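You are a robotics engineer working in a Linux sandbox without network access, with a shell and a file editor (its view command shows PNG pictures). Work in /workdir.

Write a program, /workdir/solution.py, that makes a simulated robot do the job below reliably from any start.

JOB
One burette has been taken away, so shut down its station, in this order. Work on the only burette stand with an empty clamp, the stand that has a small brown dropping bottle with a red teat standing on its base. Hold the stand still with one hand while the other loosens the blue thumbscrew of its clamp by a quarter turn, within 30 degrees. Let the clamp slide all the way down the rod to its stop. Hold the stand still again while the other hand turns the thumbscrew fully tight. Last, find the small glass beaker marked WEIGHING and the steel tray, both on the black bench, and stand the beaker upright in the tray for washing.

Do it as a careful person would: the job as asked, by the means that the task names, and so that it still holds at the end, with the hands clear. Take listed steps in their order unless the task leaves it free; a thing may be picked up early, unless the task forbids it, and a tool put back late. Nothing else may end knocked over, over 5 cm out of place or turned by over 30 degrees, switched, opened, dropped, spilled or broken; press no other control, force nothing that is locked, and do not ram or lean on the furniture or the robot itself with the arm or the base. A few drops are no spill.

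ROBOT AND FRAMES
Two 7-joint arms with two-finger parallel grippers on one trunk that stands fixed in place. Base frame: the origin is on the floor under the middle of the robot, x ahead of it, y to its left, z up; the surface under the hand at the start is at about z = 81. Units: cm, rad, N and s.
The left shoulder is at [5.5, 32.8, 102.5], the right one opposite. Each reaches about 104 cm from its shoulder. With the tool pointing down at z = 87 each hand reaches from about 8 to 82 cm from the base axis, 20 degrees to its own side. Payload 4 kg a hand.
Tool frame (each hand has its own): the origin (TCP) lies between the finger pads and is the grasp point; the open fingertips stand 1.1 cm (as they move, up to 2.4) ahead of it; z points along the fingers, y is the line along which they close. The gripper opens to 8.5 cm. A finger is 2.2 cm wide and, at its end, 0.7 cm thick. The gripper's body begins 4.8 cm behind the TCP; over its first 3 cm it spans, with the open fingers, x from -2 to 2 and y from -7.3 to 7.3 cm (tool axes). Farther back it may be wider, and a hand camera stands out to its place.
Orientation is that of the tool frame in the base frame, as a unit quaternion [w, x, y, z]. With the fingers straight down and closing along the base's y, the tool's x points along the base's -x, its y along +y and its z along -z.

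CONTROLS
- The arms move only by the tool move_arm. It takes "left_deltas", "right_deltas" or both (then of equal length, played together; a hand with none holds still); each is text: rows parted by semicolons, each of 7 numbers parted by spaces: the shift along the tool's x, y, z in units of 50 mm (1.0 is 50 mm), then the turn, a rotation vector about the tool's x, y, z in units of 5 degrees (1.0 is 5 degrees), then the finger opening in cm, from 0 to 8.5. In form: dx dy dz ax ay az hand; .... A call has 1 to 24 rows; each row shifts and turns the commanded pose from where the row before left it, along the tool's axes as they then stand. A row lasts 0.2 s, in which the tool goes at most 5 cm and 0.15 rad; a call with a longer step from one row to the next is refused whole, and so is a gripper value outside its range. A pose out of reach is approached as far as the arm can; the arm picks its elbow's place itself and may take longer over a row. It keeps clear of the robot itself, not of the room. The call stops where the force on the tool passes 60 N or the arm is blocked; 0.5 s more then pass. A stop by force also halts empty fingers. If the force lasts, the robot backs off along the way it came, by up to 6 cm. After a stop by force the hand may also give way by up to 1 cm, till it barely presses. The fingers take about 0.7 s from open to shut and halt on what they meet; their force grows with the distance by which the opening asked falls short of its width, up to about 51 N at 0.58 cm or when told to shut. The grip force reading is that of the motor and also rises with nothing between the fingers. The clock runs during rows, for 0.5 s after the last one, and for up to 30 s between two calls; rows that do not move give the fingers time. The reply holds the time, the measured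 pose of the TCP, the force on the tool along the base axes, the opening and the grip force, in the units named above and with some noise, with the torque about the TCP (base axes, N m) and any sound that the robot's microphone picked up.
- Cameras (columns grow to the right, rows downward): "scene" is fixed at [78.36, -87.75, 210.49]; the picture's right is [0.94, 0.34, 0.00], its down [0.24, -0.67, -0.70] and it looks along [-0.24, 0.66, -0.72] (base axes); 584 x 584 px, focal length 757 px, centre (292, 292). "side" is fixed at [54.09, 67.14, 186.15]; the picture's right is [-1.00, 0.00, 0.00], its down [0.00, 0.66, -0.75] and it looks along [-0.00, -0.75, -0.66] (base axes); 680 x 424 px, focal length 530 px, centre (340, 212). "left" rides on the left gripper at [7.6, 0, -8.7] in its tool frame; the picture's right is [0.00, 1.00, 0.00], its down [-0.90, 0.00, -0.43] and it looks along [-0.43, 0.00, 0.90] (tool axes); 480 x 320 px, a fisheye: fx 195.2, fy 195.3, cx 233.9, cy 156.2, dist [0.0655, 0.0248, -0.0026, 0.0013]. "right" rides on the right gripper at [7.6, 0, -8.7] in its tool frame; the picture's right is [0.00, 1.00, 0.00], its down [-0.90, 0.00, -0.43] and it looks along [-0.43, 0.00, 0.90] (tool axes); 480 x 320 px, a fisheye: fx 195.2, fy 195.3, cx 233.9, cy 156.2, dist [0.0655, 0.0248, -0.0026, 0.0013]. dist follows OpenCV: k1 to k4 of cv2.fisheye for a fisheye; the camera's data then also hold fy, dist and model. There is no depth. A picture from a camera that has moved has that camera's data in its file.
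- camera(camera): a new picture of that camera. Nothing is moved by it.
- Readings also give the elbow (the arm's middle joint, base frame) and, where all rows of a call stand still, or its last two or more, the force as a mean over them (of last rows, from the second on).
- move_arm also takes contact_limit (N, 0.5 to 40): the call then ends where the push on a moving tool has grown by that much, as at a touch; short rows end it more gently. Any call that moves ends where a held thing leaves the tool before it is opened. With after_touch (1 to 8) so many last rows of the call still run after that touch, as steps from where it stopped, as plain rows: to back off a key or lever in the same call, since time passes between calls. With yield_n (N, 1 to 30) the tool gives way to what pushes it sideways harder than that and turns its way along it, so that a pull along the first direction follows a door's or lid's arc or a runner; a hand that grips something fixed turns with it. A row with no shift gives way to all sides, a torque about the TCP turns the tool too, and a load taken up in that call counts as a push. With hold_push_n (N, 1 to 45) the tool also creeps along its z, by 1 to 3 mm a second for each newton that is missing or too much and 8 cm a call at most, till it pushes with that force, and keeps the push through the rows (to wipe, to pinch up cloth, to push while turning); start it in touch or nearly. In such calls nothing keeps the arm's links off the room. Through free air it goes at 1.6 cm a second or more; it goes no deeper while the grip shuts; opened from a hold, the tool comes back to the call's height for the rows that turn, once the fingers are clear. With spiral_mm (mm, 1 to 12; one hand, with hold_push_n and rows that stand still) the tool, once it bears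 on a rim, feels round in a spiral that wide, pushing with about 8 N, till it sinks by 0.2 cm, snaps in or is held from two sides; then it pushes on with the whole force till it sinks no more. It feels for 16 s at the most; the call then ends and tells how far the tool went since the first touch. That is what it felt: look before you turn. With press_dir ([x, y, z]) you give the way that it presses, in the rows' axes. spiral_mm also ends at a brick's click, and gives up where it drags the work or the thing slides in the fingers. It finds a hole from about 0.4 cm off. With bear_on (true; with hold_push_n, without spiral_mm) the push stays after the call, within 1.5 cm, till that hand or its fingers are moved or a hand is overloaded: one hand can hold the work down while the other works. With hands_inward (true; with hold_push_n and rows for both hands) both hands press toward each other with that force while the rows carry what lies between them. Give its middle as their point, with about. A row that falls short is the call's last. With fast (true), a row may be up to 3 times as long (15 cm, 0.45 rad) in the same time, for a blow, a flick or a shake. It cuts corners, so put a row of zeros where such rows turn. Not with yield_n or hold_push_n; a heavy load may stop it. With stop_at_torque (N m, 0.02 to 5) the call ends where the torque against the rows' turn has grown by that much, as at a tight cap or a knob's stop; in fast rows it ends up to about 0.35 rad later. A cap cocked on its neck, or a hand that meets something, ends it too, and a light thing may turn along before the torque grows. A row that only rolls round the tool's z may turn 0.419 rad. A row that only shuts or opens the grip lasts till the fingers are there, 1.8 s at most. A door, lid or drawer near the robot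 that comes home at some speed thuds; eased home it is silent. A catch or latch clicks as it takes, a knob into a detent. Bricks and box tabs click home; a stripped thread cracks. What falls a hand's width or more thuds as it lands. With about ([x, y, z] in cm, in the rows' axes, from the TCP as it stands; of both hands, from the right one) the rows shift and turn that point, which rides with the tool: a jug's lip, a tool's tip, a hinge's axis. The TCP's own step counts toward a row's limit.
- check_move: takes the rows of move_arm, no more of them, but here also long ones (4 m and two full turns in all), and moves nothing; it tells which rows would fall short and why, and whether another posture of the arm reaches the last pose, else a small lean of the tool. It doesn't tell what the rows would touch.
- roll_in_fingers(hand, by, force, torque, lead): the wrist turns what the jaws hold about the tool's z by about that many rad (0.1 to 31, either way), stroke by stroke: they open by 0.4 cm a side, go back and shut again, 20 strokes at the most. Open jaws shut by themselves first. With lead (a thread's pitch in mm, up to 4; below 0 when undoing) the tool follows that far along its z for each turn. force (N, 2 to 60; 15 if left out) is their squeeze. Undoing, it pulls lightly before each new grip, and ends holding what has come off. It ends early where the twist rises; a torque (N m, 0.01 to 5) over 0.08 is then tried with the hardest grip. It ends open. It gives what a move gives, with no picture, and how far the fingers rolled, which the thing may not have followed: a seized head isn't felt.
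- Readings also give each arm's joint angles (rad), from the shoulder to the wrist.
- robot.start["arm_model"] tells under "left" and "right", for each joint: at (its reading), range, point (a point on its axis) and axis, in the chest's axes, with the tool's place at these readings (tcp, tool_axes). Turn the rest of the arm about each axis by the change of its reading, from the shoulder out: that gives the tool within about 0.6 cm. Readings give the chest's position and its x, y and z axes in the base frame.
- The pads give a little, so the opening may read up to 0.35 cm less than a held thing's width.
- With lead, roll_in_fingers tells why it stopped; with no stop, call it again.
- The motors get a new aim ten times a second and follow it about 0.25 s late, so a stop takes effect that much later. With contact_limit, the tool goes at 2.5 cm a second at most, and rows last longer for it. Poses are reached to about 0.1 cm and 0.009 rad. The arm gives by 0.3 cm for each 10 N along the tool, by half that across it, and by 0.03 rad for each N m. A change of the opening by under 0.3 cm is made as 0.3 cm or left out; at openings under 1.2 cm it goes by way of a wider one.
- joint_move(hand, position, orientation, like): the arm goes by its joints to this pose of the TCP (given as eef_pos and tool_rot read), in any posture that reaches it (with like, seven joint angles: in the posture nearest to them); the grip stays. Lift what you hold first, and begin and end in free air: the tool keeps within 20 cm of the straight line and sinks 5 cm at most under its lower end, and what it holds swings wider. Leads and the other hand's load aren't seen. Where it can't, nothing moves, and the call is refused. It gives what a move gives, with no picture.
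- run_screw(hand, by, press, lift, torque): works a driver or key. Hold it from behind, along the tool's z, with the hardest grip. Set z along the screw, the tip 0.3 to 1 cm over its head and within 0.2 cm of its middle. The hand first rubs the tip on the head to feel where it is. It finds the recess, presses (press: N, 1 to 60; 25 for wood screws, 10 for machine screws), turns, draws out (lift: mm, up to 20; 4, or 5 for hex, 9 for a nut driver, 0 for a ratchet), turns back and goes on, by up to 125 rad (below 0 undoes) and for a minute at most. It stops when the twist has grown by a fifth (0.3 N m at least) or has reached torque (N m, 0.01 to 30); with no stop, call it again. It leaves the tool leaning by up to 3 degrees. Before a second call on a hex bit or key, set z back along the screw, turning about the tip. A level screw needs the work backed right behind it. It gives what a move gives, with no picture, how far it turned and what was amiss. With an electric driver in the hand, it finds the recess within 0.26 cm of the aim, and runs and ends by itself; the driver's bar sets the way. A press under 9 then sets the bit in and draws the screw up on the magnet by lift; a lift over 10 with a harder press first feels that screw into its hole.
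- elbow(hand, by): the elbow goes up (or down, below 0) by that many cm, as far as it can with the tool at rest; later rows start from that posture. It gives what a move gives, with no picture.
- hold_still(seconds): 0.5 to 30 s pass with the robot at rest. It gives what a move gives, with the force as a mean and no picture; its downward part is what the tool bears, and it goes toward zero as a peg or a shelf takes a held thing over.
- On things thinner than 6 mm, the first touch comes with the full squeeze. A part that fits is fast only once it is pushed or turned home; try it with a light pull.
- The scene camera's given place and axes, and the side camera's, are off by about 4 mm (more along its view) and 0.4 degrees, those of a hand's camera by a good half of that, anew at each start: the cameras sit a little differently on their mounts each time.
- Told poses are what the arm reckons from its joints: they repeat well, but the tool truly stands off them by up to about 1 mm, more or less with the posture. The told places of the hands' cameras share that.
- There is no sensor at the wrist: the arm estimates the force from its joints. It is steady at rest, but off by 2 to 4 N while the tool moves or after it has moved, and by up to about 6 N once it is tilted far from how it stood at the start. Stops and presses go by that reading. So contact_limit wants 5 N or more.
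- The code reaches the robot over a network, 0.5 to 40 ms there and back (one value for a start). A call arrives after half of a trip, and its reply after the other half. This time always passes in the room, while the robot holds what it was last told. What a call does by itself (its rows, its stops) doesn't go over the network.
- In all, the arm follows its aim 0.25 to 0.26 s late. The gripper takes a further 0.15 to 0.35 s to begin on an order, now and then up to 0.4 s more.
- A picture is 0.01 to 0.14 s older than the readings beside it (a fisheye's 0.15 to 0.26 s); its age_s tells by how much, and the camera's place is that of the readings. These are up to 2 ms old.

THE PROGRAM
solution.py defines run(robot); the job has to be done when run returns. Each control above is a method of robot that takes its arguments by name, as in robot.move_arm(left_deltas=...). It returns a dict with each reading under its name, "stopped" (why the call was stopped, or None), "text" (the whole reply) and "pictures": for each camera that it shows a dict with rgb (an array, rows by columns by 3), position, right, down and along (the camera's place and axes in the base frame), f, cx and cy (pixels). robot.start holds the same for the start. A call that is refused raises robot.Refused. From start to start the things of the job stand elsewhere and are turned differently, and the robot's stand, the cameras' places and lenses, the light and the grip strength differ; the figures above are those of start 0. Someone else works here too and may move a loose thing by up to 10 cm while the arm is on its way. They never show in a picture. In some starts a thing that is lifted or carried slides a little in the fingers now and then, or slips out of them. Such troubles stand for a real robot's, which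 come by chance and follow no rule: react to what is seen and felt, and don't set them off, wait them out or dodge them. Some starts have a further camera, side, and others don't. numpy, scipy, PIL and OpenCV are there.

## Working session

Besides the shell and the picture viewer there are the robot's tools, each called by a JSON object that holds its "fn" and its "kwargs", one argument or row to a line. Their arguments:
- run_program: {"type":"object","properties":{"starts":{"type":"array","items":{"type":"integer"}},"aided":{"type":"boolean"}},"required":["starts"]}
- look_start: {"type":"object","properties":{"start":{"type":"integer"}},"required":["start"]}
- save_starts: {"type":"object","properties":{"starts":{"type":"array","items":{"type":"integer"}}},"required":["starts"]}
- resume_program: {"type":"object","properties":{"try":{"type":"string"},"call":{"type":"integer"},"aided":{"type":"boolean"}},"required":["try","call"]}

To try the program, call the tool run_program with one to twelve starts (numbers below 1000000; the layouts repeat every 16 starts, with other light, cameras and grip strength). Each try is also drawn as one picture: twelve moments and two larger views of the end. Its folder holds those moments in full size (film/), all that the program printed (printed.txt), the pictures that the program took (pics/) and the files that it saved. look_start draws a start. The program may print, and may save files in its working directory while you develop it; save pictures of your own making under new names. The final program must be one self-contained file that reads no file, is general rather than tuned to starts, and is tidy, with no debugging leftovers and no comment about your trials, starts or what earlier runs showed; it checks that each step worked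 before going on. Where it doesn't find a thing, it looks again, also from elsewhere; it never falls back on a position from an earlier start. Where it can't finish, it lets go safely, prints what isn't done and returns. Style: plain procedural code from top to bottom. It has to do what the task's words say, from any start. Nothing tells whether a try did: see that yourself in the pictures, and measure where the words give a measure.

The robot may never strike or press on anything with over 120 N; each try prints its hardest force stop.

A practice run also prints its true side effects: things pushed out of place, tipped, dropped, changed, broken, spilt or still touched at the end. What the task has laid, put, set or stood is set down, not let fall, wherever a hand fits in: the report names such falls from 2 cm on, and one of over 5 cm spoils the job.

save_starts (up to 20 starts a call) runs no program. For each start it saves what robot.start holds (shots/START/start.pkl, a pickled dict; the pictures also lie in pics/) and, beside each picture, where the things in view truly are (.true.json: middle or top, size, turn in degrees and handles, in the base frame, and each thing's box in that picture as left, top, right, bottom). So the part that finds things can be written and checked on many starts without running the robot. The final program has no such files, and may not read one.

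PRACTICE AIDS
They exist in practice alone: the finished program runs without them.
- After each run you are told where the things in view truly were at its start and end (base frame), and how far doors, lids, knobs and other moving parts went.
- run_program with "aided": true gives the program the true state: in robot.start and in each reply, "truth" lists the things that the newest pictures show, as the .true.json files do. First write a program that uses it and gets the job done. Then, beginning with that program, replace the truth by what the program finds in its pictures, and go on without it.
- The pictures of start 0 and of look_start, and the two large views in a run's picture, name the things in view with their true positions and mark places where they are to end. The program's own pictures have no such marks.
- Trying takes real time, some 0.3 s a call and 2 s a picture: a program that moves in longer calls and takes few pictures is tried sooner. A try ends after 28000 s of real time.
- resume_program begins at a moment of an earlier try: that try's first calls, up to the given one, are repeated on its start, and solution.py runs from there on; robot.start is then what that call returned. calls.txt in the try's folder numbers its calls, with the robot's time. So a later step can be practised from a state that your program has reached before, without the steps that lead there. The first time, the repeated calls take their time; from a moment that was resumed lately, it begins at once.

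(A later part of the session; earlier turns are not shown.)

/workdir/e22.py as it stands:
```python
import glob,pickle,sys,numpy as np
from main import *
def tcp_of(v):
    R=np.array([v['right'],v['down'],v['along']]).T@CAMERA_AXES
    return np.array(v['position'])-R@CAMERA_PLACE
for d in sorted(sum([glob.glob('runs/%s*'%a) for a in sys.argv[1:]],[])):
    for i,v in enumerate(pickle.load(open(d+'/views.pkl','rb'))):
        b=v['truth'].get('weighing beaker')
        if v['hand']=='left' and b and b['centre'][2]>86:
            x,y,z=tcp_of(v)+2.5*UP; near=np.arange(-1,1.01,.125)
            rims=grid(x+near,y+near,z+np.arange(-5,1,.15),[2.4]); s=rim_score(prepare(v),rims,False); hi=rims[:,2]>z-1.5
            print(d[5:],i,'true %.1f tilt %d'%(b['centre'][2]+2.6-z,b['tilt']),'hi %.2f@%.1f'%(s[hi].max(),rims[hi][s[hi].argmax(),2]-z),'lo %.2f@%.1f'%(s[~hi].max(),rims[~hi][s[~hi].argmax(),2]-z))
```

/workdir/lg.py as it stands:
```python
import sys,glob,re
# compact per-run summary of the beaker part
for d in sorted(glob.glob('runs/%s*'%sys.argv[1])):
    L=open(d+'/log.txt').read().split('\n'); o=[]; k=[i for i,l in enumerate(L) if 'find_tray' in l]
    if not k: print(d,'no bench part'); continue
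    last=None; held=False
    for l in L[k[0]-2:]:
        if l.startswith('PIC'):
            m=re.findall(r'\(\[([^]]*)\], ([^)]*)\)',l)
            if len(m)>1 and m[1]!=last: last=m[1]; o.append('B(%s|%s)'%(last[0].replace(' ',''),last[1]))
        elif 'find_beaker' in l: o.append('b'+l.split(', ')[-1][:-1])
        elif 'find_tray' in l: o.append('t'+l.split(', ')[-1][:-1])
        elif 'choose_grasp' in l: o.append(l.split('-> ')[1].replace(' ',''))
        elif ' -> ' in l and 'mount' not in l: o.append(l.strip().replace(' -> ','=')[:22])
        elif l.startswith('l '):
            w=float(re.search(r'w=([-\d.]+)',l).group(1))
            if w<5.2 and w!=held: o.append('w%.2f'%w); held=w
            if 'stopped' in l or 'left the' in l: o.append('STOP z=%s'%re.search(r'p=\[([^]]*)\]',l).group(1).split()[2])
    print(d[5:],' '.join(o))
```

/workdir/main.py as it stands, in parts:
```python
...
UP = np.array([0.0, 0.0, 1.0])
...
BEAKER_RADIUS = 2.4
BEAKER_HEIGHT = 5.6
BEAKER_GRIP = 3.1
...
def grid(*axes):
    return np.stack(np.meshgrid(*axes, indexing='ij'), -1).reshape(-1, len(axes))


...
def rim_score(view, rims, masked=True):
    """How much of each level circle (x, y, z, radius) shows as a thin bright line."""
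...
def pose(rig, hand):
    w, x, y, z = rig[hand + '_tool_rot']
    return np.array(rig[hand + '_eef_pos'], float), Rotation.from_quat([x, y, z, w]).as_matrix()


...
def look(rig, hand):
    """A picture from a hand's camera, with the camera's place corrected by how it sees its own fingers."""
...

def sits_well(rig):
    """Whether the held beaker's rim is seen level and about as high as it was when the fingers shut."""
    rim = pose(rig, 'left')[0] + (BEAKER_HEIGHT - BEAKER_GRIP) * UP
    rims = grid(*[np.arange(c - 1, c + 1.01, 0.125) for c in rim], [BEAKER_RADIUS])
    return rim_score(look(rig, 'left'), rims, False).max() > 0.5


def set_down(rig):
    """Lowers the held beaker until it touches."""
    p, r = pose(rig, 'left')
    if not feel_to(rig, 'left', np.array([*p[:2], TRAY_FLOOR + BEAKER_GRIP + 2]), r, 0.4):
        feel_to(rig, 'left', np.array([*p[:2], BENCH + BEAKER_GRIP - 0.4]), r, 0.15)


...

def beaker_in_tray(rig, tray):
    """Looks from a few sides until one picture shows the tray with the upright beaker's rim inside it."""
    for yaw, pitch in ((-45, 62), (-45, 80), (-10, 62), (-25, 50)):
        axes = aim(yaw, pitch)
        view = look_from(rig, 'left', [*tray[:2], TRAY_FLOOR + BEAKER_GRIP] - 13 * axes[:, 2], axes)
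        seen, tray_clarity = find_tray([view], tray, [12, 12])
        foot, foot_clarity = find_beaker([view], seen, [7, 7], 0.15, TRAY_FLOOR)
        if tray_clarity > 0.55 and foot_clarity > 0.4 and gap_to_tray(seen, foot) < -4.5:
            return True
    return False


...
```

{"fn": "run_program", "kwargs": {
  "starts": [43,44,45,46,47,48,49,50,51,52],
  "aided": true
}}

```text
start 43: the program ran to its end; ended at 150 s after 84 calls; force stops 0; side effects: none; picture: runs/020_start43/film.png
truly, at the start (base frame, cm): burette stand middle [73.2, 10.6, 111.9], turned -90.0 degrees; third stand thumbscrew middle [68.0, 12.6, 134.4], turned to 0.0 degrees (shut 0.0, open 180.0); third stand burette clamp middle [71.5, 11.8, 134.4], slid to -0.0 (shut 0.0, open 43.0); weighing beaker middle [37.1, 26.4, 84.0], turned 60.0 degrees; steel tray top [42.0, -15.0, 81.3], turned -90.0 degrees; small glass funnel middle [45.0, -40.0, 86.1], turned -90.0 degrees; steel tray middle [42.0, -15.0, 83.1], turned -90.0 degrees; acid burette stopcock middle [66.6, 56.2, 119.9], turned to 0.0 degrees (shut 0.0, open 90.0); upturned acid burette clamp lever middle [68.9, -30.0, 134.4], turned to -0.5 degrees (shut 0.0, open 35.0); fourth stand thumbscrew middle [68.0, -21.6, 134.1], turned to -0.0 degrees (shut 0.0, open 180.0); alkali burette clamp lever middle [68.9, 39.2, 136.7], turned to -0.5 degrees (shut 0.0, open 35.0); second stand thumbscrew middle [68.0, 46.3, 136.7], turned to 0.0 degrees (shut 0.0, open 180.0); third stand free clamp lever middle [69.0, 18.1, 134.4], turned to -12.0 degrees (shut 0.0, open 35.0); fourth stand burette clamp middle [71.5, -21.7, 134.1], slid to 0.0 (shut 0.0, open 42.0); amber alkali burette clamp lever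 middle [68.9, -13.7, 133.9], turned to -0.5 degrees (shut 0.0, open 35.0); second stand burette clamp middle [71.5, 46.4, 136.7], slid to 0.0 (shut 0.0, open 45.0)
truly, at the end (base frame, cm): burette stand middle [73.1, 10.6, 111.9], turned -90.0 degrees; third stand thumbscrew middle [67.9, 11.3, 91.4], turned to 0.0 degrees (shut 0.0, open 180.0); third stand burette clamp middle [71.5, 10.4, 91.4], slid to 43.0 (shut 0.0, open 43.0); weighing beaker middle [42.1, -15.1, 84.4], turned 14.0 degrees; steel tray top [42.0, -15.0, 81.3], turned -90.0 degrees; steel tray middle [42.0, -15.0, 83.1], turned -90.0 degrees; small glass funnel middle [45.0, -40.0, 86.1], turned -90.0 degrees; upturned alkali burette clamp lever middle [68.9, 2.4, 91.4], turned to -12.0 degrees (shut 0.0, open 35.0); upturned acid burette clamp lever middle [68.9, -30.0, 134.4], turned to -0.5 degrees (shut 0.0, open 35.0); right cupboard left drawer middle [49.2, -5.7, 63.2], slid to 1.4 (shut 0.0, open 36.0); fourth stand thumbscrew middle [68.0, -21.6, 134.1], turned to -0.0 degrees (shut 0.0, open 180.0); burette stand middle [73.2, -19.7, 111.7], turned -90.0 degrees; fourth stand burette clamp middle [71.5, -21.7, 134.1], slid to 0.0 (shut 0.0, open 42.0); upturned acid burette middle [69.0, -33.7, 147.0], turned 91.0 degrees; beaker middle [80.3, -40.8, 116.7], turned -122.0 degrees; amber alkali burette clamp lever middle [68.9, -13.7, 133.9], turned to -0.5 degrees (shut 0.0, open 35.0)
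truly, parts that move: third stand thumbscrew turns from 0 (shut) to 180 (open) degrees: 0 at the start, 0 to 104.7 on the way, 0 at the end; third stand burette clamp slides from 0 (shut) to 430 (open) mm: -0 at the start, -0 to 430 on the way, 430 at the end; acid burette stopcock turns from 0 (shut) to 90 (open) degrees: 0 at the start, 0 to 0 on the way, 0 at the end; upturned acid burette clamp lever turns from 0 (shut) to 35 (open) degrees: -0.5 at the start, -0.5 to -0.5 on the way, -0.5 at the end; fourth stand thumbscrew turns from 0 (shut) to 180 (open) degrees: -0 at the start, -0 to -0 on the way, -0 at the end; alkali burette clamp lever turns from 0 (shut) to 35 (open) degrees: -0.5 at the start, -0.5 to -0.5 on the way, -0.5 at the end; second stand thumbscrew turns from 0 (shut) to 180 (open) degrees: 0 at the start, 0 to 0 on the way, 0 at the end; third stand free clamp lever turns from 0 (shut) to 35 (open) degrees: -12 at the start, -12 to -12 on the way, -12 at the end
The station is shut down and the beaker stands in the tray.

start 44: the program ran to its end; ended at 148 s after 86 calls; force stops 0; side effects: none; picture: runs/020_start44/film.png
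truly, at the start (base frame, cm): burette stand middle [68.2, 5.6, 111.9], turned -90.0 degrees; third stand thumbscrew middle [63.0, 7.6, 134.4], turned to 0.0 degrees (shut 0.0, open 180.0); third stand burette clamp middle [66.5, 6.8, 134.4], slid to -0.0 (shut 0.0, open 43.0); weighing beaker middle [54.5, 0.6, 84.0], turned 154.0 degrees; steel tray top [37.0, -20.0, 81.3], turned -90.0 degrees; acid burette stopcock middle [61.6, 51.2, 119.9], turned to 0.0 degrees (shut 0.0, open 90.0); small glass funnel middle [40.0, -45.0, 86.1], turned -90.0 degrees; steel tray middle [37.0, -20.0, 83.1], turned -90.0 degrees; fourth stand thumbscrew middle [63.0, -26.6, 134.1], turned to -0.0 degrees (shut 0.0, open 180.0); upturned acid burette clamp lever middle [63.9, -35.0, 134.4], turned to -0.5 degrees (shut 0.0, open 35.0); alkali burette clamp lever middle [63.9, 34.2, 136.7], turned to -0.5 degrees (shut 0.0, open 35.0); second stand thumbscrew middle [63.0, 41.3, 136.7], turned to 0.0 degrees (shut 0.0, open 180.0); fourth stand burette clamp middle [66.5, -26.7, 134.1], slid to 0.0 (shut 0.0, open 42.0); amber alkali burette clamp lever middle [63.9, -18.7, 133.9], turned to -0.5 degrees (shut 0.0, open 35.0); second stand burette clamp middle [66.5, 41.4, 136.7], slid to 0.0 (shut 0.0, open 45.0); acid burette clamp lever middle [63.9, 48.8, 136.6], turned to -0.6 degrees (shut 0.0, open 35.0)
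truly, at the end (base frame, cm): burette stand middle [68.2, 5.6, 111.9], turned -90.0 degrees; third stand thumbscrew middle [63.0, 6.2, 91.4], turned to 0.0 degrees (shut 0.0, open 180.0); third stand burette clamp middle [66.5, 5.4, 91.4], slid to 43.0 (shut 0.0, open 43.0); weighing beaker middle [37.1, -20.3, 84.4], turned 110.0 degrees; steel tray top [37.0, -20.0, 81.3], turned -90.0 degrees; steel tray middle [37.0, -20.0, 83.1], turned -90.0 degrees; small glass funnel middle [40.0, -45.0, 86.1], turned -90.0 degrees; upturned alkali burette clamp lever middle [63.9, -2.7, 91.4], turned to -12.0 degrees (shut 0.0, open 35.0); upturned acid burette clamp lever middle [63.9, -35.0, 134.4], turned to -0.5 degrees (shut 0.0, open 35.0); burette stand middle [68.2, -24.7, 111.7], turned -90.0 degrees; fourth stand thumbscrew middle [63.0, -26.6, 134.1], turned to -0.0 degrees (shut 0.0, open 180.0); fourth stand burette clamp middle [66.5, -26.7, 134.1], slid to 0.0 (shut 0.0, open 42.0); upturned acid burette middle [64.0, -38.7, 147.0], turned 91.0 degrees; beaker middle [75.3, -45.8, 116.7], turned -122.0 degrees; amber alkali burette clamp lever middle [63.9, -18.7, 133.9], turned to -0.5 degrees (shut 0.0, open 35.0); third stand free clamp lever middle [63.9, 11.8, 91.4], turned to -12.0 degrees (shut 0.0, open 35.0)
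truly, parts that move: third stand thumbscrew turns from 0 (shut) to 180 (open) degrees: 0 at the start, 0 to 104.3 on the way, 0 at the end; third stand burette clamp slides from 0 (shut) to 430 (open) mm: -0 at the start, -0 to 430 on the way, 430 at the end; acid burette stopcock turns from 0 (shut) to 90 (open) degrees: 0 at the start, 0 to 0 on the way, 0 at the end; fourth stand thumbscrew turns from 0 (shut) to 180 (open) degrees: -0 at the start, -0 to -0 on the way, -0 at the end; upturned acid burette clamp lever turns from 0 (shut) to 35 (open) degrees: -0.5 at the start, -0.5 to -0.5 on the way, -0.5 at the end; alkali burette clamp lever turns from 0 (shut) to 35 (open) degrees: -0.5 at the start, -0.5 to -0.5 on the way, -0.5 at the end; second stand thumbscrew turns from 0 (shut) to 180 (open) degrees: 0 at the start, 0 to 0 on the way, 0 at the end; fourth stand burette clamp slides from 0 (shut) to 420 (open) mm: 0 at the start, 0 to 0 on the way, 0 at the end
The station is shut down and the beaker stands in the tray.

start 45: the program ran to its end; ended at 149 s after 84 calls; force stops 0; side effects: none; picture: runs/020_start45/film.png
truly, at the start (base frame, cm): burette stand middle [68.2, 10.6, 111.9], turned -90.0 degrees; third stand thumbscrew middle [63.0, 12.6, 134.4], turned to 0.0 degrees (shut 0.0, open 180.0); third stand burette clamp middle [66.5, 11.8, 134.4], slid to -0.0 (shut 0.0, open 43.0); weighing beaker middle [54.3, 20.5, 84.0], turned 16.0 degrees; steel tray top [37.0, -15.0, 81.3], turned -90.0 degrees; alkali burette pinch bead middle [64.0, 37.6, 120.5], slid to -0.0 (shut 0.0, open 0.2); small glass funnel middle [40.0, -40.0, 86.1], turned -90.0 degrees; acid burette stopcock middle [61.6, 56.2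, 119.9], turned to 0.0 degrees (shut 0.0, open 90.0); upturned acid burette clamp lever middle [63.9, -30.0, 134.4], turned to -0.5 degrees (shut 0.0, open 35.0); fourth stand thumbscrew middle [63.0, -21.6, 134.1], turned to -0.0 degrees (shut 0.0, open 180.0); steel tray middle [37.0, -15.0, 83.1], turned -90.0 degrees; alkali burette clamp lever middle [63.9, 39.2, 136.7], turned to -0.5 degrees (shut 0.0, open 35.0); second stand thumbscrew middle [63.0, 46.3, 136.7], turned to 0.0 degrees (shut 0.0, open 180.0); third stand free clamp lever middle [64.0, 18.1, 134.4], turned to -12.0 degrees (shut 0.0, open 35.0); fourth stand burette clamp middle [66.5, -21.7, 134.1], slid to 0.0 (shut 0.0, open 42.0); dropping bottle middle [76.0, 33.6, 118.0], turned -128.0 degrees
truly, at the end (base frame, cm): burette stand middle [68.2, 10.6, 111.9], turned -90.0 degrees; third stand thumbscrew middle [63.0, 11.2, 91.4], turned to 0.1 degrees (shut 0.0, open 180.0); third stand burette clamp middle [66.5, 10.4, 91.4], slid to 43.0 (shut 0.0, open 43.0); weighing beaker middle [37.3, -14.6, 84.4], turned -29.0 degrees; steel tray top [37.0, -15.0, 81.3], turned -90.0 degrees; steel tray middle [37.0, -15.0, 83.1], turned -90.0 degrees; small glass funnel middle [40.0, -40.0, 86.1], turned -90.0 degrees; upturned acid burette clamp lever middle [63.9, -30.0, 134.4], turned to -0.5 degrees (shut 0.0, open 35.0); upturned alkali burette clamp lever middle [64.0, 2.3, 91.4], turned to -12.0 degrees (shut 0.0, open 35.0); fourth stand thumbscrew middle [63.0, -21.6, 134.1], turned to -0.0 degrees (shut 0.0, open 180.0); burette stand middle [68.2, -19.7, 111.7], turned -90.0 degrees; fourth stand burette clamp middle [66.5, -21.7, 134.1], slid to 0.0 (shut 0.0, open 42.0); upturned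 acid burette middle [64.0, -33.7, 147.0], turned 91.0 degrees; beaker middle [75.3, -40.8, 116.7], turned -122.0 degrees; amber alkali burette clamp lever middle [63.9, -13.7, 133.9], turned to -0.5 degrees (shut 0.0, open 35.0); third stand free clamp lever middle [64.0, 16.8, 91.4], turned to -12.0 degrees (shut 0.0, open 35.0)
truly, parts that move: third stand thumbscrew turns from 0 (shut) to 180 (open) degrees: 0 at the start, 0 to 105.1 on the way, 0.1 at the end; third stand burette clamp slides from 0 (shut) to 430 (open) mm: -0 at the start, -0 to 430 on the way, 430 at the end; alkali burette pinch bead slides from 0 (shut) to 2 (open) mm: -0 at the start, -0 to -0 on the way, -0 at the end; acid burette stopcock turns from 0 (shut) to 90 (open) degrees: 0 at the start, 0 to 0 on the way, 0 at the end; upturned acid burette clamp lever turns from 0 (shut) to 35 (open) degrees: -0.5 at the start, -0.5 to -0.5 on the way, -0.5 at the end; fourth stand thumbscrew turns from 0 (shut) to 180 (open) degrees: -0 at the start, -0 to -0 on the way, -0 at the end; alkali burette clamp lever turns from 0 (shut) to 35 (open) degrees: -0.5 at the start, -0.5 to -0.5 on the way, -0.5 at the end; second stand thumbscrew turns from 0 (shut) to 180 (open) degrees: 0 at the start, 0 to 0 on the way, 0 at the end
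The station is shut down and the beaker stands in the tray.

start 46: the program ran to its end; ended at 153 s after 84 calls; force stops 0; side effects: none; picture: runs/020_start46/film.png
truly, at the start (base frame, cm): burette stand middle [73.2, 15.6, 111.9], turned -90.0 degrees; third stand thumbscrew middle [68.0, 17.6, 134.4], turned to 0.0 degrees (shut 0.0, open 180.0); third stand burette clamp middle [71.5, 16.8, 134.4], slid to -0.0 (shut 0.0, open 43.0); weighing beaker middle [40.5, 7.5, 84.0], turned -36.0 degrees; steel tray top [42.0, -10.0, 81.3], turned -90.0 degrees; small glass funnel middle [45.0, -35.0, 86.1], turned -90.0 degrees; steel tray middle [42.0, -10.0, 83.1], turned -90.0 degrees; upturned acid burette clamp lever middle [68.9, -25.0, 134.4], turned to -0.5 degrees (shut 0.0, open 35.0); third stand free clamp lever middle [69.0, 23.1, 134.4], turned to -12.0 degrees (shut 0.0, open 35.0); acid burette stopcock middle [66.6, 61.2, 119.9], turned to 0.0 degrees (shut 0.0, open 90.0); alkali burette clamp lever middle [68.9, 44.2, 136.7], turned to -0.5 degrees (shut 0.0, open 35.0); fourth stand thumbscrew middle [68.0, -16.6, 134.1], turned to -0.0 degrees (shut 0.0, open 180.0); second stand thumbscrew middle [68.0, 51.3, 136.7], turned to 0.0 degrees (shut 0.0, open 180.0); beaker middle [80.3, -35.8, 116.7], turned -122.0 degrees; fourth stand burette clamp middle [71.5, -16.7, 134.1], slid to 0.0 (shut 0.0, open 42.0); dropping bottle middle [81.0, 38.6, 118.0], turned -128.0 degrees
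truly, at the end (base frame, cm): burette stand middle [73.2, 15.6, 111.9], turned -90.0 degrees; third stand thumbscrew middle [68.0, 16.3, 91.4], turned to 0.0 degrees (shut 0.0, open 180.0); third stand burette clamp middle [71.5, 15.4, 91.4], slid to 43.0 (shut 0.0, open 43.0); weighing beaker middle [42.1, -9.5, 84.4], turned -140.0 degrees; steel tray top [42.0, -10.0, 81.3], turned -90.0 degrees; steel tray middle [42.0, -10.0, 83.1], turned -90.0 degrees; small glass funnel middle [45.0, -35.0, 86.1], turned -90.0 degrees; upturned alkali burette clamp lever middle [69.0, 7.4, 91.4], turned to -12.0 degrees (shut 0.0, open 35.0); upturned acid burette clamp lever middle [68.9, -25.0, 134.4], turned to -0.5 degrees (shut 0.0, open 35.0); fourth stand thumbscrew middle [68.0, -16.6, 134.1], turned to -0.0 degrees (shut 0.0, open 180.0); burette stand middle [73.2, -14.7, 111.7], turned -90.0 degrees; fourth stand burette clamp middle [71.5, -16.7, 134.1], slid to 0.0 (shut 0.0, open 42.0); upturned acid burette middle [69.0, -28.7, 147.0], turned 91.0 degrees; beaker middle [80.3, -35.8, 116.7], turned -122.0 degrees; amber alkali burette clamp lever middle [68.9, -8.7, 133.9], turned to -0.5 degrees (shut 0.0, open 35.0); third stand free clamp lever middle [69.0, 21.8, 91.4], turned to -12.0 degrees (shut 0.0, open 35.0)
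truly, parts that move: third stand thumbscrew turns from 0 (shut) to 180 (open) degrees: 0 at the start, 0 to 103.7 on the way, 0 at the end; third stand burette clamp slides from 0 (shut) to 430 (open) mm: -0 at the start, -0 to 430 on the way, 430 at the end; upturned acid burette clamp lever turns from 0 (shut) to 35 (open) degrees: -0.5 at the start, -0.5 to -0.5 on the way, -0.5 at the end; third stand free clamp lever turns from 0 (shut) to 35 (open) degrees: -12 at the start, -12 to -12 on the way, -12 at the end; acid burette stopcock turns from 0 (shut) to 90 (open) degrees: 0 at the start, 0 to 0 on the way, 0 at the end; alkali burette clamp lever turns from 0 (shut) to 35 (open) degrees: -0.5 at the start, -0.5 to -0.5 on the way, -0.5 at the end; fourth stand thumbscrew turns from 0 (shut) to 180 (open) degrees: -0 at the start, -0 to -0 on the way, -0 at the end; second stand thumbscrew turns from 0 (shut) to 180 (open) degrees: 0 at the start, 0 to 0 on the way, 0 at the end
The station is shut down and the beaker stands in the tray.

start 47: the program ran to its end; ended at 147 s after 84 calls; force stops 0; side effects: none; picture: runs/020_start47/film.png
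truly, at the start (base frame, cm): burette stand middle [68.2, 5.6, 111.9], turned -90.0 degrees; third stand thumbscrew middle [63.0, 7.6, 134.4], turned to 0.0 degrees (shut 0.0, open 180.0); third stand burette clamp middle [66.5, 6.8, 134.4], slid to -0.0 (shut 0.0, open 43.0); weighing beaker middle [39.8, 11.8, 84.0], turned -157.0 degrees; steel tray top [37.0, -20.0, 81.3], turned -90.0 degrees; acid burette stopcock middle [61.6, 51.2, 119.9], turned to 0.0 degrees (shut 0.0, open 90.0); small glass funnel middle [40.0, -45.0, 86.1], turned -90.0 degrees; steel tray middle [37.0, -20.0, 83.1], turned -90.0 degrees; fourth stand thumbscrew middle [63.0, -26.6, 134.1], turned to -0.0 degrees (shut 0.0, open 180.0); upturned acid burette clamp lever middle [63.9, -35.0, 134.4], turned to -0.5 degrees (shut 0.0, open 35.0); alkali burette clamp lever middle [63.9, 34.2, 136.7], turned to -0.5 degrees (shut 0.0, open 35.0); second stand thumbscrew middle [63.0, 41.3, 136.7], turned to 0.0 degrees (shut 0.0, open 180.0); fourth stand burette clamp middle [66.5, -26.7, 134.1], slid to 0.0 (shut 0.0, open 42.0); amber alkali burette clamp lever middle [63.9, -18.7, 133.9], turned to -0.5 degrees (shut 0.0, open 35.0); second stand burette clamp middle [66.5, 41.4, 136.7], slid to 0.0 (shut 0.0, open 45.0); acid burette clamp lever middle [63.9, 48.8, 136.6], turned to -0.6 degrees (shut 0.0, open 35.0)
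truly, at the end (base frame, cm): burette stand middle [68.2, 5.6, 111.9], turned -90.0 degrees; third stand thumbscrew middle [63.0, 6.2, 91.4], turned to 0.0 degrees (shut 0.0, open 180.0); third stand burette clamp middle [66.5, 5.4, 91.4], slid to 43.0 (shut 0.0, open 43.0); weighing beaker middle [37.2, -20.1, 84.4], turned 144.0 degrees; steel tray top [37.0, -20.0, 81.3], turned -90.0 degrees; steel tray middle [37.0, -20.0, 83.1], turned -90.0 degrees; small glass funnel middle [40.0, -45.0, 86.1], turned -90.0 degrees; upturned alkali burette clamp lever middle [63.9, -2.7, 91.4], turned to -12.0 degrees (shut 0.0, open 35.0); upturned acid burette clamp lever middle [63.9, -35.0, 134.4], turned to -0.5 degrees (shut 0.0, open 35.0); right cupboard left drawer middle [44.2, -10.7, 63.2], slid to 1.4 (shut 0.0, open 36.0); fourth stand thumbscrew middle [63.0, -26.6, 134.1], turned to -0.0 degrees (shut 0.0, open 180.0); burette stand middle [68.2, -24.7, 111.7], turned -90.0 degrees; fourth stand burette clamp middle [66.5, -26.7, 134.1], slid to 0.0 (shut 0.0, open 42.0); upturned acid burette middle [64.0, -38.7, 147.0], turned 91.0 degrees; beaker middle [75.3, -45.8, 116.7], turned -122.0 degrees; amber alkali burette clamp lever middle [63.9, -18.7, 133.9], turned to -0.5 degrees (shut 0.0, open 35.0)
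truly, parts that move: third stand thumbscrew turns from 0 (shut) to 180 (open) degrees: 0 at the start, 0 to 104.2 on the way, 0 at the end; third stand burette clamp slides from 0 (shut) to 430 (open) mm: -0 at the start, -0 to 430 on the way, 430 at the end; acid burette stopcock turns from 0 (shut) to 90 (open) degrees: 0 at the start, 0 to 0 on the way, 0 at the end; fourth stand thumbscrew turns from 0 (shut) to 180 (open) degrees: -0 at the start, -0 to -0 on the way, -0 at the end; upturned acid burette clamp lever turns from 0 (shut) to 35 (open) degrees: -0.5 at the start, -0.5 to -0.5 on the way, -0.5 at the end; alkali burette clamp lever turns from 0 (shut) to 35 (open) degrees: -0.5 at the start, -0.5 to -0.5 on the way, -0.5 at the end; second stand thumbscrew turns from 0 (shut) to 180 (open) degrees: 0 at the start, 0 to 0 on the way, 0 at the end; fourth stand burette clamp slides from 0 (shut) to 420 (open) mm: 0 at the start, 0 to 0 on the way, 0 at the end
The station is shut down and the beaker stands in the tray.

start 48: the program ran to its end; ended at 150 s after 84 calls; force stops 0; side effects: none; picture: runs/020_start48/film.png
truly, at the start (base frame, cm): burette stand middle [73.2, 5.6, 111.9], turned -90.0 degrees; third stand thumbscrew middle [68.0, 7.6, 134.4], turned to 0.0 degrees (shut 0.0, open 180.0); third stand burette clamp middle [71.5, 6.8, 134.4], slid to -0.0 (shut 0.0, open 43.0); weighing beaker middle [53.6, 3.7, 84.0], turned -66.0 degrees; steel tray top [42.0, -20.0, 81.3], turned -90.0 degrees; alkali burette pinch bead middle [69.0, 32.6, 120.5], slid to -0.0 (shut 0.0, open 0.2); small glass funnel middle [45.0, -45.0, 86.1], turned -90.0 degrees; steel tray middle [42.0, -20.0, 83.1], turned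 -90.0 degrees; acid burette stopcock middle [66.6, 51.2, 119.9], turned to 0.0 degrees (shut 0.0, open 90.0); fourth stand thumbscrew middle [68.0, -26.6, 134.1], turned to -0.0 degrees (shut 0.0, open 180.0); upturned acid burette clamp lever middle [68.9, -35.0, 134.4], turned to -0.5 degrees (shut 0.0, open 35.0); alkali burette clamp lever middle [68.9, 34.2, 136.7], turned to -0.5 degrees (shut 0.0, open 35.0); second stand thumbscrew middle [68.0, 41.3, 136.7], turned to 0.0 degrees (shut 0.0, open 180.0); amber alkali burette clamp lever middle [68.9, -18.7, 133.9], turned to -0.5 degrees (shut 0.0, open 35.0); fourth stand burette clamp middle [71.5, -26.7, 134.1], slid to 0.0 (shut 0.0, open 42.0); second stand burette clamp middle [71.5, 41.4, 136.7], slid to 0.0 (shut 0.0, open 45.0)
truly, at the end (base frame, cm): burette stand middle [73.1, 5.6, 111.9], turned -90.0 degrees; third stand thumbscrew middle [67.9, 6.3, 91.4], turned to 0.0 degrees (shut 0.0, open 180.0); third stand burette clamp middle [71.4, 5.4, 91.4], slid to 43.0 (shut 0.0, open 43.0); weighing beaker middle [42.3, -19.6, 84.4], turned -111.0 degrees; steel tray top [42.0, -20.0, 81.3], turned -90.0 degrees; steel tray middle [42.0, -20.0, 83.1], turned -90.0 degrees; small glass funnel middle [45.0, -45.0, 86.1], turned -90.0 degrees; upturned acid burette clamp lever middle [68.9, -35.0, 134.4], turned to -0.5 degrees (shut 0.0, open 35.0); upturned alkali burette clamp lever middle [68.9, -2.6, 91.4], turned to -12.0 degrees (shut 0.0, open 35.0); fourth stand thumbscrew middle [68.0, -26.6, 134.1], turned to -0.0 degrees (shut 0.0, open 180.0); burette stand middle [73.2, -24.7, 111.7], turned -90.0 degrees; fourth stand burette clamp middle [71.5, -26.7, 134.1], slid to 0.0 (shut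 0.0, open 42.0); upturned acid burette middle [69.0, -38.7, 147.0], turned 91.0 degrees; beaker middle [80.3, -45.8, 116.7], turned -122.0 degrees; amber alkali burette clamp lever middle [68.9, -18.7, 133.9], turned to -0.5 degrees (shut 0.0, open 35.0); third stand free clamp lever middle [68.9, 11.8, 91.4], turned to -12.0 degrees (shut 0.0, open 35.0)
truly, parts that move: third stand thumbscrew turns from 0 (shut) to 180 (open) degrees: 0 at the start, 0 to 105.5 on the way, 0 at the end; third stand burette clamp slides from 0 (shut) to 430 (open) mm: -0 at the start, -0 to 430 on the way, 430 at the end; alkali burette pinch bead slides from 0 (shut) to 2 (open) mm: -0 at the start, -0 to -0 on the way, -0 at the end; acid burette stopcock turns from 0 (shut) to 90 (open) degrees: 0 at the start, 0 to 0 on the way, 0 at the end; fourth stand thumbscrew turns from 0 (shut) to 180 (open) degrees: -0 at the start, -0 to -0 on the way, -0 at the end; upturned acid burette clamp lever turns from 0 (shut) to 35 (open) degrees: -0.5 at the start, -0.5 to -0.5 on the way, -0.5 at the end; alkali burette clamp lever turns from 0 (shut) to 35 (open) degrees: -0.5 at the start, -0.5 to -0.5 on the way, -0.5 at the end; second stand thumbscrew turns from 0 (shut) to 180 (open) degrees: 0 at the start, 0 to 0 on the way, 0 at the end
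The station is shut down and the beaker stands in the tray.

start 49: the program ran to its end; ended at 153 s after 84 calls; force stops 0; side effects: none; picture: runs/020_start49/film.png
truly, at the start (base frame, cm): burette stand middle [73.2, 15.6, 111.9], turned -90.0 degrees; third stand thumbscrew middle [68.0, 17.6, 134.4], turned to 0.0 degrees (shut 0.0, open 180.0); third stand burette clamp middle [71.5, 16.8, 134.4], slid to -0.0 (shut 0.0, open 43.0); weighing beaker middle [51.7, 14.8, 84.0], turned -177.0 degrees; steel tray top [42.0, -10.0, 81.3], turned -90.0 degrees; small glass funnel middle [45.0, -35.0, 86.1], turned -90.0 degrees; steel tray middle [42.0, -10.0, 83.1], turned -90.0 degrees; upturned acid burette clamp lever middle [68.9, -25.0, 134.4], turned to -0.5 degrees (shut 0.0, open 35.0); third stand free clamp lever middle [69.0, 23.1, 134.4], turned to -12.0 degrees (shut 0.0, open 35.0); alkali burette clamp lever middle [68.9, 44.2, 136.7], turned to -0.5 degrees (shut 0.0, open 35.0); fourth stand thumbscrew middle [68.0, -16.6, 134.1], turned to -0.0 degrees (shut 0.0, open 180.0); beaker middle [80.3, -35.8, 116.7], turned -122.0 degrees; fourth stand burette clamp middle [71.5, -16.7, 134.1], slid to 0.0 (shut 0.0, open 42.0); dropping bottle middle [81.0, 38.6, 118.0], turned -128.0 degrees; upturned acid burette middle [69.0, -28.7, 147.0], turned 91.0 degrees; dropper middle [81.0, 38.6, 120.6], turned -128.0 degrees
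truly, at the end (base frame, cm): burette stand middle [73.2, 15.6, 111.9], turned -90.0 degrees; third stand thumbscrew middle [68.0, 16.2, 91.4], turned to 0.0 degrees (shut 0.0, open 180.0); third stand burette clamp middle [71.5, 15.4, 91.4], slid to 43.0 (shut 0.0, open 43.0); weighing beaker middle [42.3, -10.1, 84.4], turned 137.0 degrees; steel tray top [42.0, -10.0, 81.3], turned -90.0 degrees; steel tray middle [42.0, -10.0, 83.1], turned -90.0 degrees; small glass funnel middle [45.0, -35.0, 86.1], turned -90.0 degrees; upturned alkali burette clamp lever middle [68.9, 7.3, 91.4], turned to -12.0 degrees (shut 0.0, open 35.0); upturned acid burette clamp lever middle [68.9, -25.0, 134.4], turned to -0.5 degrees (shut 0.0, open 35.0); fourth stand thumbscrew middle [68.0, -16.6, 134.1], turned to -0.0 degrees (shut 0.0, open 180.0); burette stand middle [73.2, -14.7, 111.7], turned -90.0 degrees; fourth stand burette clamp middle [71.5, -16.7, 134.1], slid to 0.0 (shut 0.0, open 42.0); upturned acid burette middle [69.0, -28.7, 147.0], turned 91.0 degrees; beaker middle [80.3, -35.8, 116.7], turned -122.0 degrees; amber alkali burette clamp lever middle [68.9, -8.7, 133.9], turned to -0.5 degrees (shut 0.0, open 35.0); third stand free clamp lever middle [69.0, 21.8, 91.4], turned to -12.0 degrees (shut 0.0, open 35.0)
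truly, parts that move: third stand thumbscrew turns from 0 (shut) to 180 (open) degrees: 0 at the start, 0 to 104.5 on the way, 0 at the end; third stand burette clamp slides from 0 (shut) to 430 (open) mm: -0 at the start, -0 to 430 on the way, 430 at the end; upturned acid burette clamp lever turns from 0 (shut) to 35 (open) degrees: -0.5 at the start, -0.5 to -0.5 on the way, -0.5 at the end; third stand free clamp lever turns from 0 (shut) to 35 (open) degrees: -12 at the start, -12 to -12 on the way, -12 at the end; alkali burette clamp lever turns from 0 (shut) to 35 (open) degrees: -0.5 at the start, -0.5 to -0.5 on the way, -0.5 at the end; fourth stand thumbscrew turns from 0 (shut) to 180 (open) degrees: -0 at the start, -0 to -0 on the way, -0 at the end; fourth stand burette clamp slides from 0 (shut) to 420 (open) mm: 0 at the start, 0 to 0 on the way, 0 at the end; upturned alkali burette clamp lever turns from 0 (shut) to 35 (open) degrees: -12 at the start, -12 to -12 on the way, -12 at the end
The station is shut down and the beaker stands in the tray.

start 50: the program ran to its end; ended at 149 s after 84 calls; force stops 0; side effects: none; picture: runs/020_start50/film.png
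truly, at the start (base frame, cm): burette stand middle [73.2, 5.6, 111.9], turned -90.0 degrees; third stand thumbscrew middle [68.0, 7.6, 134.4], turned to 0.0 degrees (shut 0.0, open 180.0); third stand burette clamp middle [71.5, 6.8, 134.4], slid to -0.0 (shut 0.0, open 43.0); weighing beaker middle [32.2, 14.6, 84.0], turned -149.0 degrees; steel tray top [42.0, -20.0, 81.3], turned -90.0 degrees; small glass funnel middle [45.0, -45.0, 86.1], turned -90.0 degrees; steel tray middle [42.0, -20.0, 83.1], turned -90.0 degrees; acid burette stopcock middle [66.6, 51.2, 119.9], turned to 0.0 degrees (shut 0.0, open 90.0); fourth stand thumbscrew middle [68.0, -26.6, 134.1], turned to -0.0 degrees (shut 0.0, open 180.0); upturned acid burette clamp lever middle [68.9, -35.0, 134.4], turned to -0.5 degrees (shut 0.0, open 35.0); alkali burette clamp lever middle [68.9, 34.2, 136.7], turned to -0.5 degrees (shut 0.0, open 35.0); second stand thumbscrew middle [68.0, 41.3, 136.7], turned to 0.0 degrees (shut 0.0, open 180.0); amber alkali burette clamp lever middle [68.9, -18.7, 133.9], turned to -0.5 degrees (shut 0.0, open 35.0); fourth stand burette clamp middle [71.5, -26.7, 134.1], slid to 0.0 (shut 0.0, open 42.0); acid burette clamp lever middle [68.9, 48.8, 136.6], turned to -0.6 degrees (shut 0.0, open 35.0); second stand burette clamp middle [71.5, 41.4, 136.7], slid to 0.0 (shut 0.0, open 45.0)
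truly, at the end (base frame, cm): burette stand middle [73.1, 5.6, 111.9], turned -90.0 degrees; third stand thumbscrew middle [67.9, 6.2, 91.4], turned to 0.1 degrees (shut 0.0, open 180.0); third stand burette clamp middle [71.4, 5.4, 91.4], slid to 43.0 (shut 0.0, open 43.0); weighing beaker middle [42.1, -19.6, 84.4], turned 106.0 degrees; steel tray top [42.0, -20.0, 81.3], turned -90.0 degrees; steel tray middle [42.0, -20.0, 83.1], turned -90.0 degrees; small glass funnel middle [45.0, -45.0, 86.1], turned -90.0 degrees; upturned alkali burette clamp lever middle [68.9, -2.7, 91.4], turned to -12.0 degrees (shut 0.0, open 35.0); upturned acid burette clamp lever middle [68.9, -35.0, 134.4], turned to -0.5 degrees (shut 0.0, open 35.0); right cupboard left drawer middle [49.2, -10.7, 63.2], slid to 1.4 (shut 0.0, open 36.0); fourth stand thumbscrew middle [68.0, -26.6, 134.1], turned to -0.0 degrees (shut 0.0, open 180.0); burette stand middle [73.2, -24.7, 111.7], turned -90.0 degrees; fourth stand burette clamp middle [71.5, -26.7, 134.1], slid to 0.0 (shut 0.0, open 42.0); upturned acid burette middle [69.0, -38.7, 147.0], turned 91.0 degrees; beaker middle [80.3, -45.8, 116.7], turned -122.0 degrees; amber alkali burette clamp lever middle [68.9, -18.7, 133.9], turned to -0.5 degrees (shut 0.0, open 35.0)
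truly, parts that move: third stand thumbscrew turns from 0 (shut) to 180 (open) degrees: 0 at the start, 0 to 103.7 on the way, 0.1 at the end; third stand burette clamp slides from 0 (shut) to 430 (open) mm: -0 at the start, -0 to 430 on the way, 430 at the end; acid burette stopcock turns from 0 (shut) to 90 (open) degrees: 0 at the start, 0 to 0 on the way, 0 at the end; fourth stand thumbscrew turns from 0 (shut) to 180 (open) degrees: -0 at the start, -0 to -0 on the way, -0 at the end; upturned acid burette clamp lever turns from 0 (shut) to 35 (open) degrees: -0.5 at the start, -0.5 to -0.5 on the way, -0.5 at the end; alkali burette clamp lever turns from 0 (shut) to 35 (open) degrees: -0.5 at the start, -0.5 to -0.5 on the way, -0.5 at the end; second stand thumbscrew turns from 0 (shut) to 180 (open) degrees: 0 at the start, 0 to 0 on the way, 0 at the end; amber alkali burette clamp lever turns from 0 (shut) to 35 (open) degrees: -0.5 at the start, -0.5 to -0.5 on the way, -0.5 at the end
The station is shut down and the beaker stands in the tray.

start 51: the program ran to its end; ended at 155 s after 86 calls; force stops 0; side effects: none; picture: runs/020_start51/film.png
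truly, at the start (base frame, cm): burette stand middle [78.2, 15.6, 111.9], turned -90.0 degrees; third stand thumbscrew middle [73.0, 17.6, 134.4], turned to 0.0 degrees (shut 0.0, open 180.0); third stand burette clamp middle [76.5, 16.8, 134.4], slid to -0.0 (shut 0.0, open 43.0); weighing beaker middle [46.6, 22.0, 84.0], turned 76.0 degrees; steel tray top [47.0, -10.0, 81.3], turned -90.0 degrees; small glass funnel middle [50.0, -35.0, 86.1], turned -90.0 degrees; steel tray middle [47.0, -10.0, 83.1], turned -90.0 degrees; upturned acid burette clamp lever middle [73.9, -25.0, 134.4], turned to -0.5 degrees (shut 0.0, open 35.0); third stand free clamp lever middle [74.0, 23.1, 134.4], turned to -12.0 degrees (shut 0.0, open 35.0); acid burette stopcock middle [71.6, 61.2, 119.9], turned to 0.0 degrees (shut 0.0, open 90.0); fourth stand thumbscrew middle [73.0, -16.6, 134.1], turned to -0.0 degrees (shut 0.0, open 180.0); alkali burette clamp lever middle [73.9, 44.2, 136.7], turned to -0.5 degrees (shut 0.0, open 35.0)
truly, at the end (base frame, cm): burette stand middle [78.1, 15.6, 111.9], turned -90.0 degrees; third stand thumbscrew middle [72.9, 16.2, 91.4], turned to 0.0 degrees (shut 0.0, open 180.0); third stand burette clamp middle [76.5, 15.4, 91.4], slid to 43.0 (shut 0.0, open 43.0); weighing beaker middle [46.9, -10.2, 84.4], turned 30.0 degrees; steel tray top [47.0, -10.0, 81.3], turned -90.0 degrees; steel tray middle [47.0, -10.0, 83.1], turned -90.0 degrees; small glass funnel middle [50.0, -35.0, 86.1], turned -90.0 degrees; upturned alkali burette clamp lever middle [73.9, 7.3, 91.4], turned to -12.0 degrees (shut 0.0, open 35.0); upturned acid burette clamp lever middle [73.9, -25.0, 134.4], turned to -0.5 degrees (shut 0.0, open 35.0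); burette stand middle [78.2, -14.7, 111.7], turned -90.0 degrees; fourth stand thumbscrew middle [73.0, -16.6, 134.1], turned to -0.0 degrees (shut 0.0, open 180.0); fourth stand burette clamp middle [76.5, -16.7, 134.1], slid to 0.0 (shut 0.0, open 42.0); upturned acid burette middle [74.0, -28.7, 147.0], turned 91.0 degrees; beaker middle [85.3, -35.8, 116.7], turned -122.0 degrees; amber alkali burette clamp lever middle [73.9, -8.7, 133.9], turned to -0.5 degrees (shut 0.0, open 35.0); third stand free clamp lever middle [73.9, 21.7, 91.4], turned to -12.0 degrees (shut 0.0, open 35.0)
truly, parts that move: third stand thumbscrew turns from 0 (shut) to 180 (open) degrees: 0 at the start, 0 to 104.7 on the way, 0 at the end; third stand burette clamp slides from 0 (shut) to 430 (open) mm: -0 at the start, -0 to 430 on the way, 430 at the end; upturned acid burette clamp lever turns from 0 (shut) to 35 (open) degrees: -0.5 at the start, -0.5 to -0.5 on the way, -0.5 at the end; third stand free clamp lever turns from 0 (shut) to 35 (open) degrees: -12 at the start, -12 to -12 on the way, -12 at the end; acid burette stopcock turns from 0 (shut) to 90 (open) degrees: 0 at the start, 0 to 0 on the way, 0 at the end; fourth stand thumbscrew turns from 0 (shut) to 180 (open) degrees: -0 at the start, -0 to -0 on the way, -0 at the end; alkali burette clamp lever turns from 0 (shut) to 35 (open) degrees: -0.5 at the start, -0.5 to -0.5 on the way, -0.5 at the end; upturned alkali burette clamp lever turns from 0 (shut) to 35 (open) degrees: -12 at the start, -12 to -12 on the way, -12 at the end
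The station is shut down and the beaker stands in the tray.

start 52: the program ran to its end; ended at 154 s after 86 calls; force stops 0; side effects: none; picture: runs/020_start52/film.png
truly, at the start (base frame, cm): burette stand middle [73.2, 15.6, 111.9], turned -90.0 degrees; third stand thumbscrew middle [68.0, 17.6, 134.4], turned to 0.0 degrees (shut 0.0, open 180.0); third stand burette clamp middle [71.5, 16.8, 134.4], slid to -0.0 (shut 0.0, open 43.0); weighing beaker middle [35.4, 18.0, 84.0], turned 78.0 degrees; steel tray top [42.0, -10.0, 81.3], turned -90.0 degrees; small glass funnel middle [45.0, -35.0, 86.1], turned -90.0 degrees; steel tray middle [42.0, -10.0, 83.1], turned -90.0 degrees; upturned acid burette clamp lever middle [68.9, -25.0, 134.4], turned to -0.5 degrees (shut 0.0, open 35.0); third stand free clamp lever middle [69.0, 23.1, 134.4], turned to -12.0 degrees (shut 0.0, open 35.0); acid burette stopcock middle [66.6, 61.2, 119.9], turned to 0.0 degrees (shut 0.0, open 90.0); alkali burette clamp lever middle [68.9, 44.2, 136.7], turned to -0.5 degrees (shut 0.0, open 35.0); fourth stand thumbscrew middle [68.0, -16.6, 134.1], turned to -0.0 degrees (shut 0.0, open 180.0); second stand thumbscrew middle [68.0, 51.3, 136.7], turned to 0.0 degrees (shut 0.0, open 180.0); beaker middle [80.3, -35.8, 116.7], turned -122.0 degrees; fourth stand burette clamp middle [71.5, -16.7, 134.1], slid to 0.0 (shut 0.0, open 42.0); dropping bottle middle [81.0, 38.6, 118.0], turned -128.0 degrees
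truly, at the end (base frame, cm): burette stand middle [73.2, 15.6, 111.9], turned -90.0 degrees; third stand thumbscrew middle [68.0, 16.2, 91.4], turned to 0.0 degrees (shut 0.0, open 180.0); third stand burette clamp middle [71.5, 15.4, 91.4], slid to 43.0 (shut 0.0, open 43.0); weighing beaker middle [42.4, -9.9, 84.4], turned 34.0 degrees; steel tray top [42.0, -10.0, 81.3], turned -90.0 degrees; steel tray middle [42.0, -10.0, 83.1], turned -90.0 degrees; small glass funnel middle [45.0, -35.0, 86.1], turned -90.0 degrees; upturned alkali burette clamp lever middle [69.0, 7.3, 91.4], turned to -12.0 degrees (shut 0.0, open 35.0); upturned acid burette clamp lever middle [68.9, -25.0, 134.4], turned to -0.5 degrees (shut 0.0, open 35.0); burette stand middle [73.2, -14.7, 111.7], turned -90.0 degrees; right cupboard left drawer middle [49.2, -0.7, 63.2], slid to 1.4 (shut 0.0, open 36.0); fourth stand thumbscrew middle [68.0, -16.6, 134.1], turned to -0.0 degrees (shut 0.0, open 180.0); fourth stand burette clamp middle [71.5, -16.7, 134.1], slid to 0.0 (shut 0.0, open 42.0); upturned acid burette middle [69.0, -28.7, 147.0], turned 91.0 degrees; beaker middle [80.3, -35.8, 116.7], turned -122.0 degrees; amber alkali burette clamp lever middle [68.9, -8.7, 133.9], turned to -0.5 degrees (shut 0.0, open 35.0)
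truly, parts that move: third stand thumbscrew turns from 0 (shut) to 180 (open) degrees: 0 at the start, 0 to 103.9 on the way, 0 at the end; third stand burette clamp slides from 0 (shut) to 430 (open) mm: -0 at the start, -0 to 430 on the way, 430 at the end; upturned acid burette clamp lever turns from 0 (shut) to 35 (open) degrees: -0.5 at the start, -0.5 to -0.5 on the way, -0.5 at the end; third stand free clamp lever turns from 0 (shut) to 35 (open) degrees: -12 at the start, -12 to -12 on the way, -12 at the end; acid burette stopcock turns from 0 (shut) to 90 (open) degrees: 0 at the start, 0 to 0 on the way, 0 at the end; alkali burette clamp lever turns from 0 (shut) to 35 (open) degrees: -0.5 at the start, -0.5 to -0.5 on the way, -0.5 at the end; fourth stand thumbscrew turns from 0 (shut) to 180 (open) degrees: -0 at the start, -0 to -0 on the way, -0 at the end; second stand thumbscrew turns from 0 (shut) to 180 (open) degrees: 0 at the start, 0 to 0 on the way, 0 at the end
The station is shut down and the beaker stands in the tray.
```

```bash
cd /workdir && python3 lg.py 020 | sed 's/carry_to_tray=[^t]*//; s/take_beaker=/tb=/; s/pick_up=True//; s/beaker_in_tray/in/'; python3 e22.py 020; cp main.py good_v3.py
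```

```text
020_start43 B(37.1,26.4,84.0|0) t0.83 b0.87 (0,90) b0.94 b0.90 b0.90 w4.74 tb=True B(37.2,26.4,93.4|0) sits_well=True  B(42.0,-15.0,93.4|0) t0.72 w4.66 STOP z=84.47 B(42.1,-15.1,84.4|0) t0.56 t0.87 b0.94 in=True
020_start44 B(54.5,0.6,84.0|0) t0.48 b0.77 (0,62) b1.00 b0.95 b1.00 w4.39 tb=True B(54.5,0.6,93.3|0) sits_well=True  B(37.1,-20.3,93.4|0) t0.83 STOP z=84.53 B(37.1,-20.3,84.4|0) t0.68 t0.87 b0.12 t0.93 b0.75 in=True
020_start45 B(54.3,20.5,84.0|0) t0.64 b0.96 (0,62) b1.00 b1.00 b1.00 w4.55 tb=True B(54.3,20.3,93.4|0) sits_well=True  B(37.4,-14.6,93.4|1) t0.92 STOP z=84.56 B(37.3,-14.6,84.4|0) t0.66 t0.87 b0.64 in=True
020_start46 B(40.5,7.5,84.0|0) t0.92 b0.86 (60,62) b1.00 b1.00 b1.00 w4.72 tb=True B(40.4,7.6,93.4|1) sits_well=True  w4.67 B(42.0,-9.5,93.3|1) t0.90 STOP z=84.56 B(42.2,-9.5,84.4|1) t0.67 t0.87 b0.57 in=True
020_start47 B(39.8,11.8,84.0|0) t0.60 b0.88 (15,75) b1.00 b1.00 b1.00 w4.74 tb=True B(39.8,11.9,93.3|0) sits_well=True  B(37.2,-20.1,93.2|0) t0.82 STOP z=84.64 B(37.1,-20.1,84.4|0) t0.66 t0.87 b1.00 in=True
020_start48 B(53.6,3.7,84.0|0) t0.79 b0.90 (0,62) b1.00 b1.00 b1.00 w4.69 tb=True w4.65 B(53.7,3.7,93.5|0) sits_well=True  B(42.2,-19.6,93.4|0) t0.89 STOP z=84.43 B(42.2,-19.7,84.4|0) t0.70 t0.93 b0.44 in=True
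020_start49 B(51.7,14.8,84.0|0) t0.78 b0.87 (0,62) b1.00 b1.00 b1.00 w4.72 tb=True B(51.7,14.7,93.3|0) sits_well=True  B(42.4,-10.2,93.2|1) t0.70 STOP z=84.56 B(42.4,-10.2,84.4|1) t0.75 t0.90 b0.98 in=True
020_start50 B(32.2,14.6,84.0|0) t0.84 b0.54 (60,62) b1.00 b1.00 b1.00 w4.56 tb=True w4.53 B(32.1,14.6,93.3|0) sits_well=True  B(42.1,-19.5,93.6|1) t0.88 STOP z=84.5 B(42.0,-19.6,84.4|1) t0.64 t0.87 b0.87 in=True
020_start51 B(46.6,22.0,84.0|0) t0.87 b0.61 (0,75) b0.99 b1.00 b1.00 w4.56 tb=True B(46.6,22.0,93.3|0) sits_well=True  B(46.8,-10.2,93.3|0) t0.77 w4.52 STOP z=84.54 B(46.9,-10.2,84.4|0) t0.68 t0.87 b0.17 t0.87 b0.61 in=True
020_start52 B(35.4,18.0,84.0|0) t0.88 b0.75 (0,90) b0.87 b0.91 b0.81 w4.65 tb=True B(35.4,18.1,93.4|0) sits_well=True  B(42.3,-9.7,93.4|0) t0.80 w4.60 STOP z=84.5 B(42.4,-9.9,84.4|0) t0.56 t0.87 b0.35 t0.93 b0.51 in=True
020_start43 20 true 0.3 tilt 0 hi 0.48@0.1 lo 0.20@-2.3
020_start44 20 true 0.3 tilt 0 hi 1.00@0.1 lo 0.30@-1.7
020_start45 20 true 0.3 tilt 0 hi 1.00@0.3 lo 0.28@-2.9
020_start46 20 true 0.2 tilt 1 hi 0.78@0.3 lo 0.40@-3.0
020_start47 20 true -0.0 tilt 0 hi 0.84@0.1 lo 0.32@-1.5
020_start48 20 true 0.1 tilt 0 hi 1.00@0.1 lo 0.37@-1.8
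020_start49 20 true -0.1 tilt 0 hi 1.00@-0.0 lo 0.38@-2.0
020_start50 20 true 0.6 tilt 0 hi 0.94@0.7 lo 0.27@-1.8
020_start51 20 true -0.1 tilt 0 hi 0.75@-0.2 lo 0.19@-2.3
020_start52 20 true 0.3 tilt 0 hi 0.63@0.4 lo 0.13@-3.6
```

```bash
cd /workdir && python3 - <<'EOF'
s=open('main.py').read()
old=s[s.index('def sits_well'):s.index('def set_down')]
new='''def sits_well(rig):
    """Whether the held beaker's rim is seen level and about as high as it was when the fingers shut."""
    x, y, z = pose(rig, 'left')[0] + (BEAKER_HEIGHT - BEAKER_GRIP) * UP
    near = np.arange(-1, 1.01, 0.125)
    rims = grid(x + near, y + near, z + np.arange(-5, 1.01, 0.125), [BEAKER_RADIUS])
    scores = rim_score(look(rig, 'left'), rims, False)
    return scores.max() > 0.42 and rims[np.argmax(scores), 2] > z - 1.2


'''
s=s.replace(old,new)
open('main.py','w').write(s)
EOF
cat main.py dbg.py > solution.py; python3 -c "import solution"
```

```text
(no output)
```

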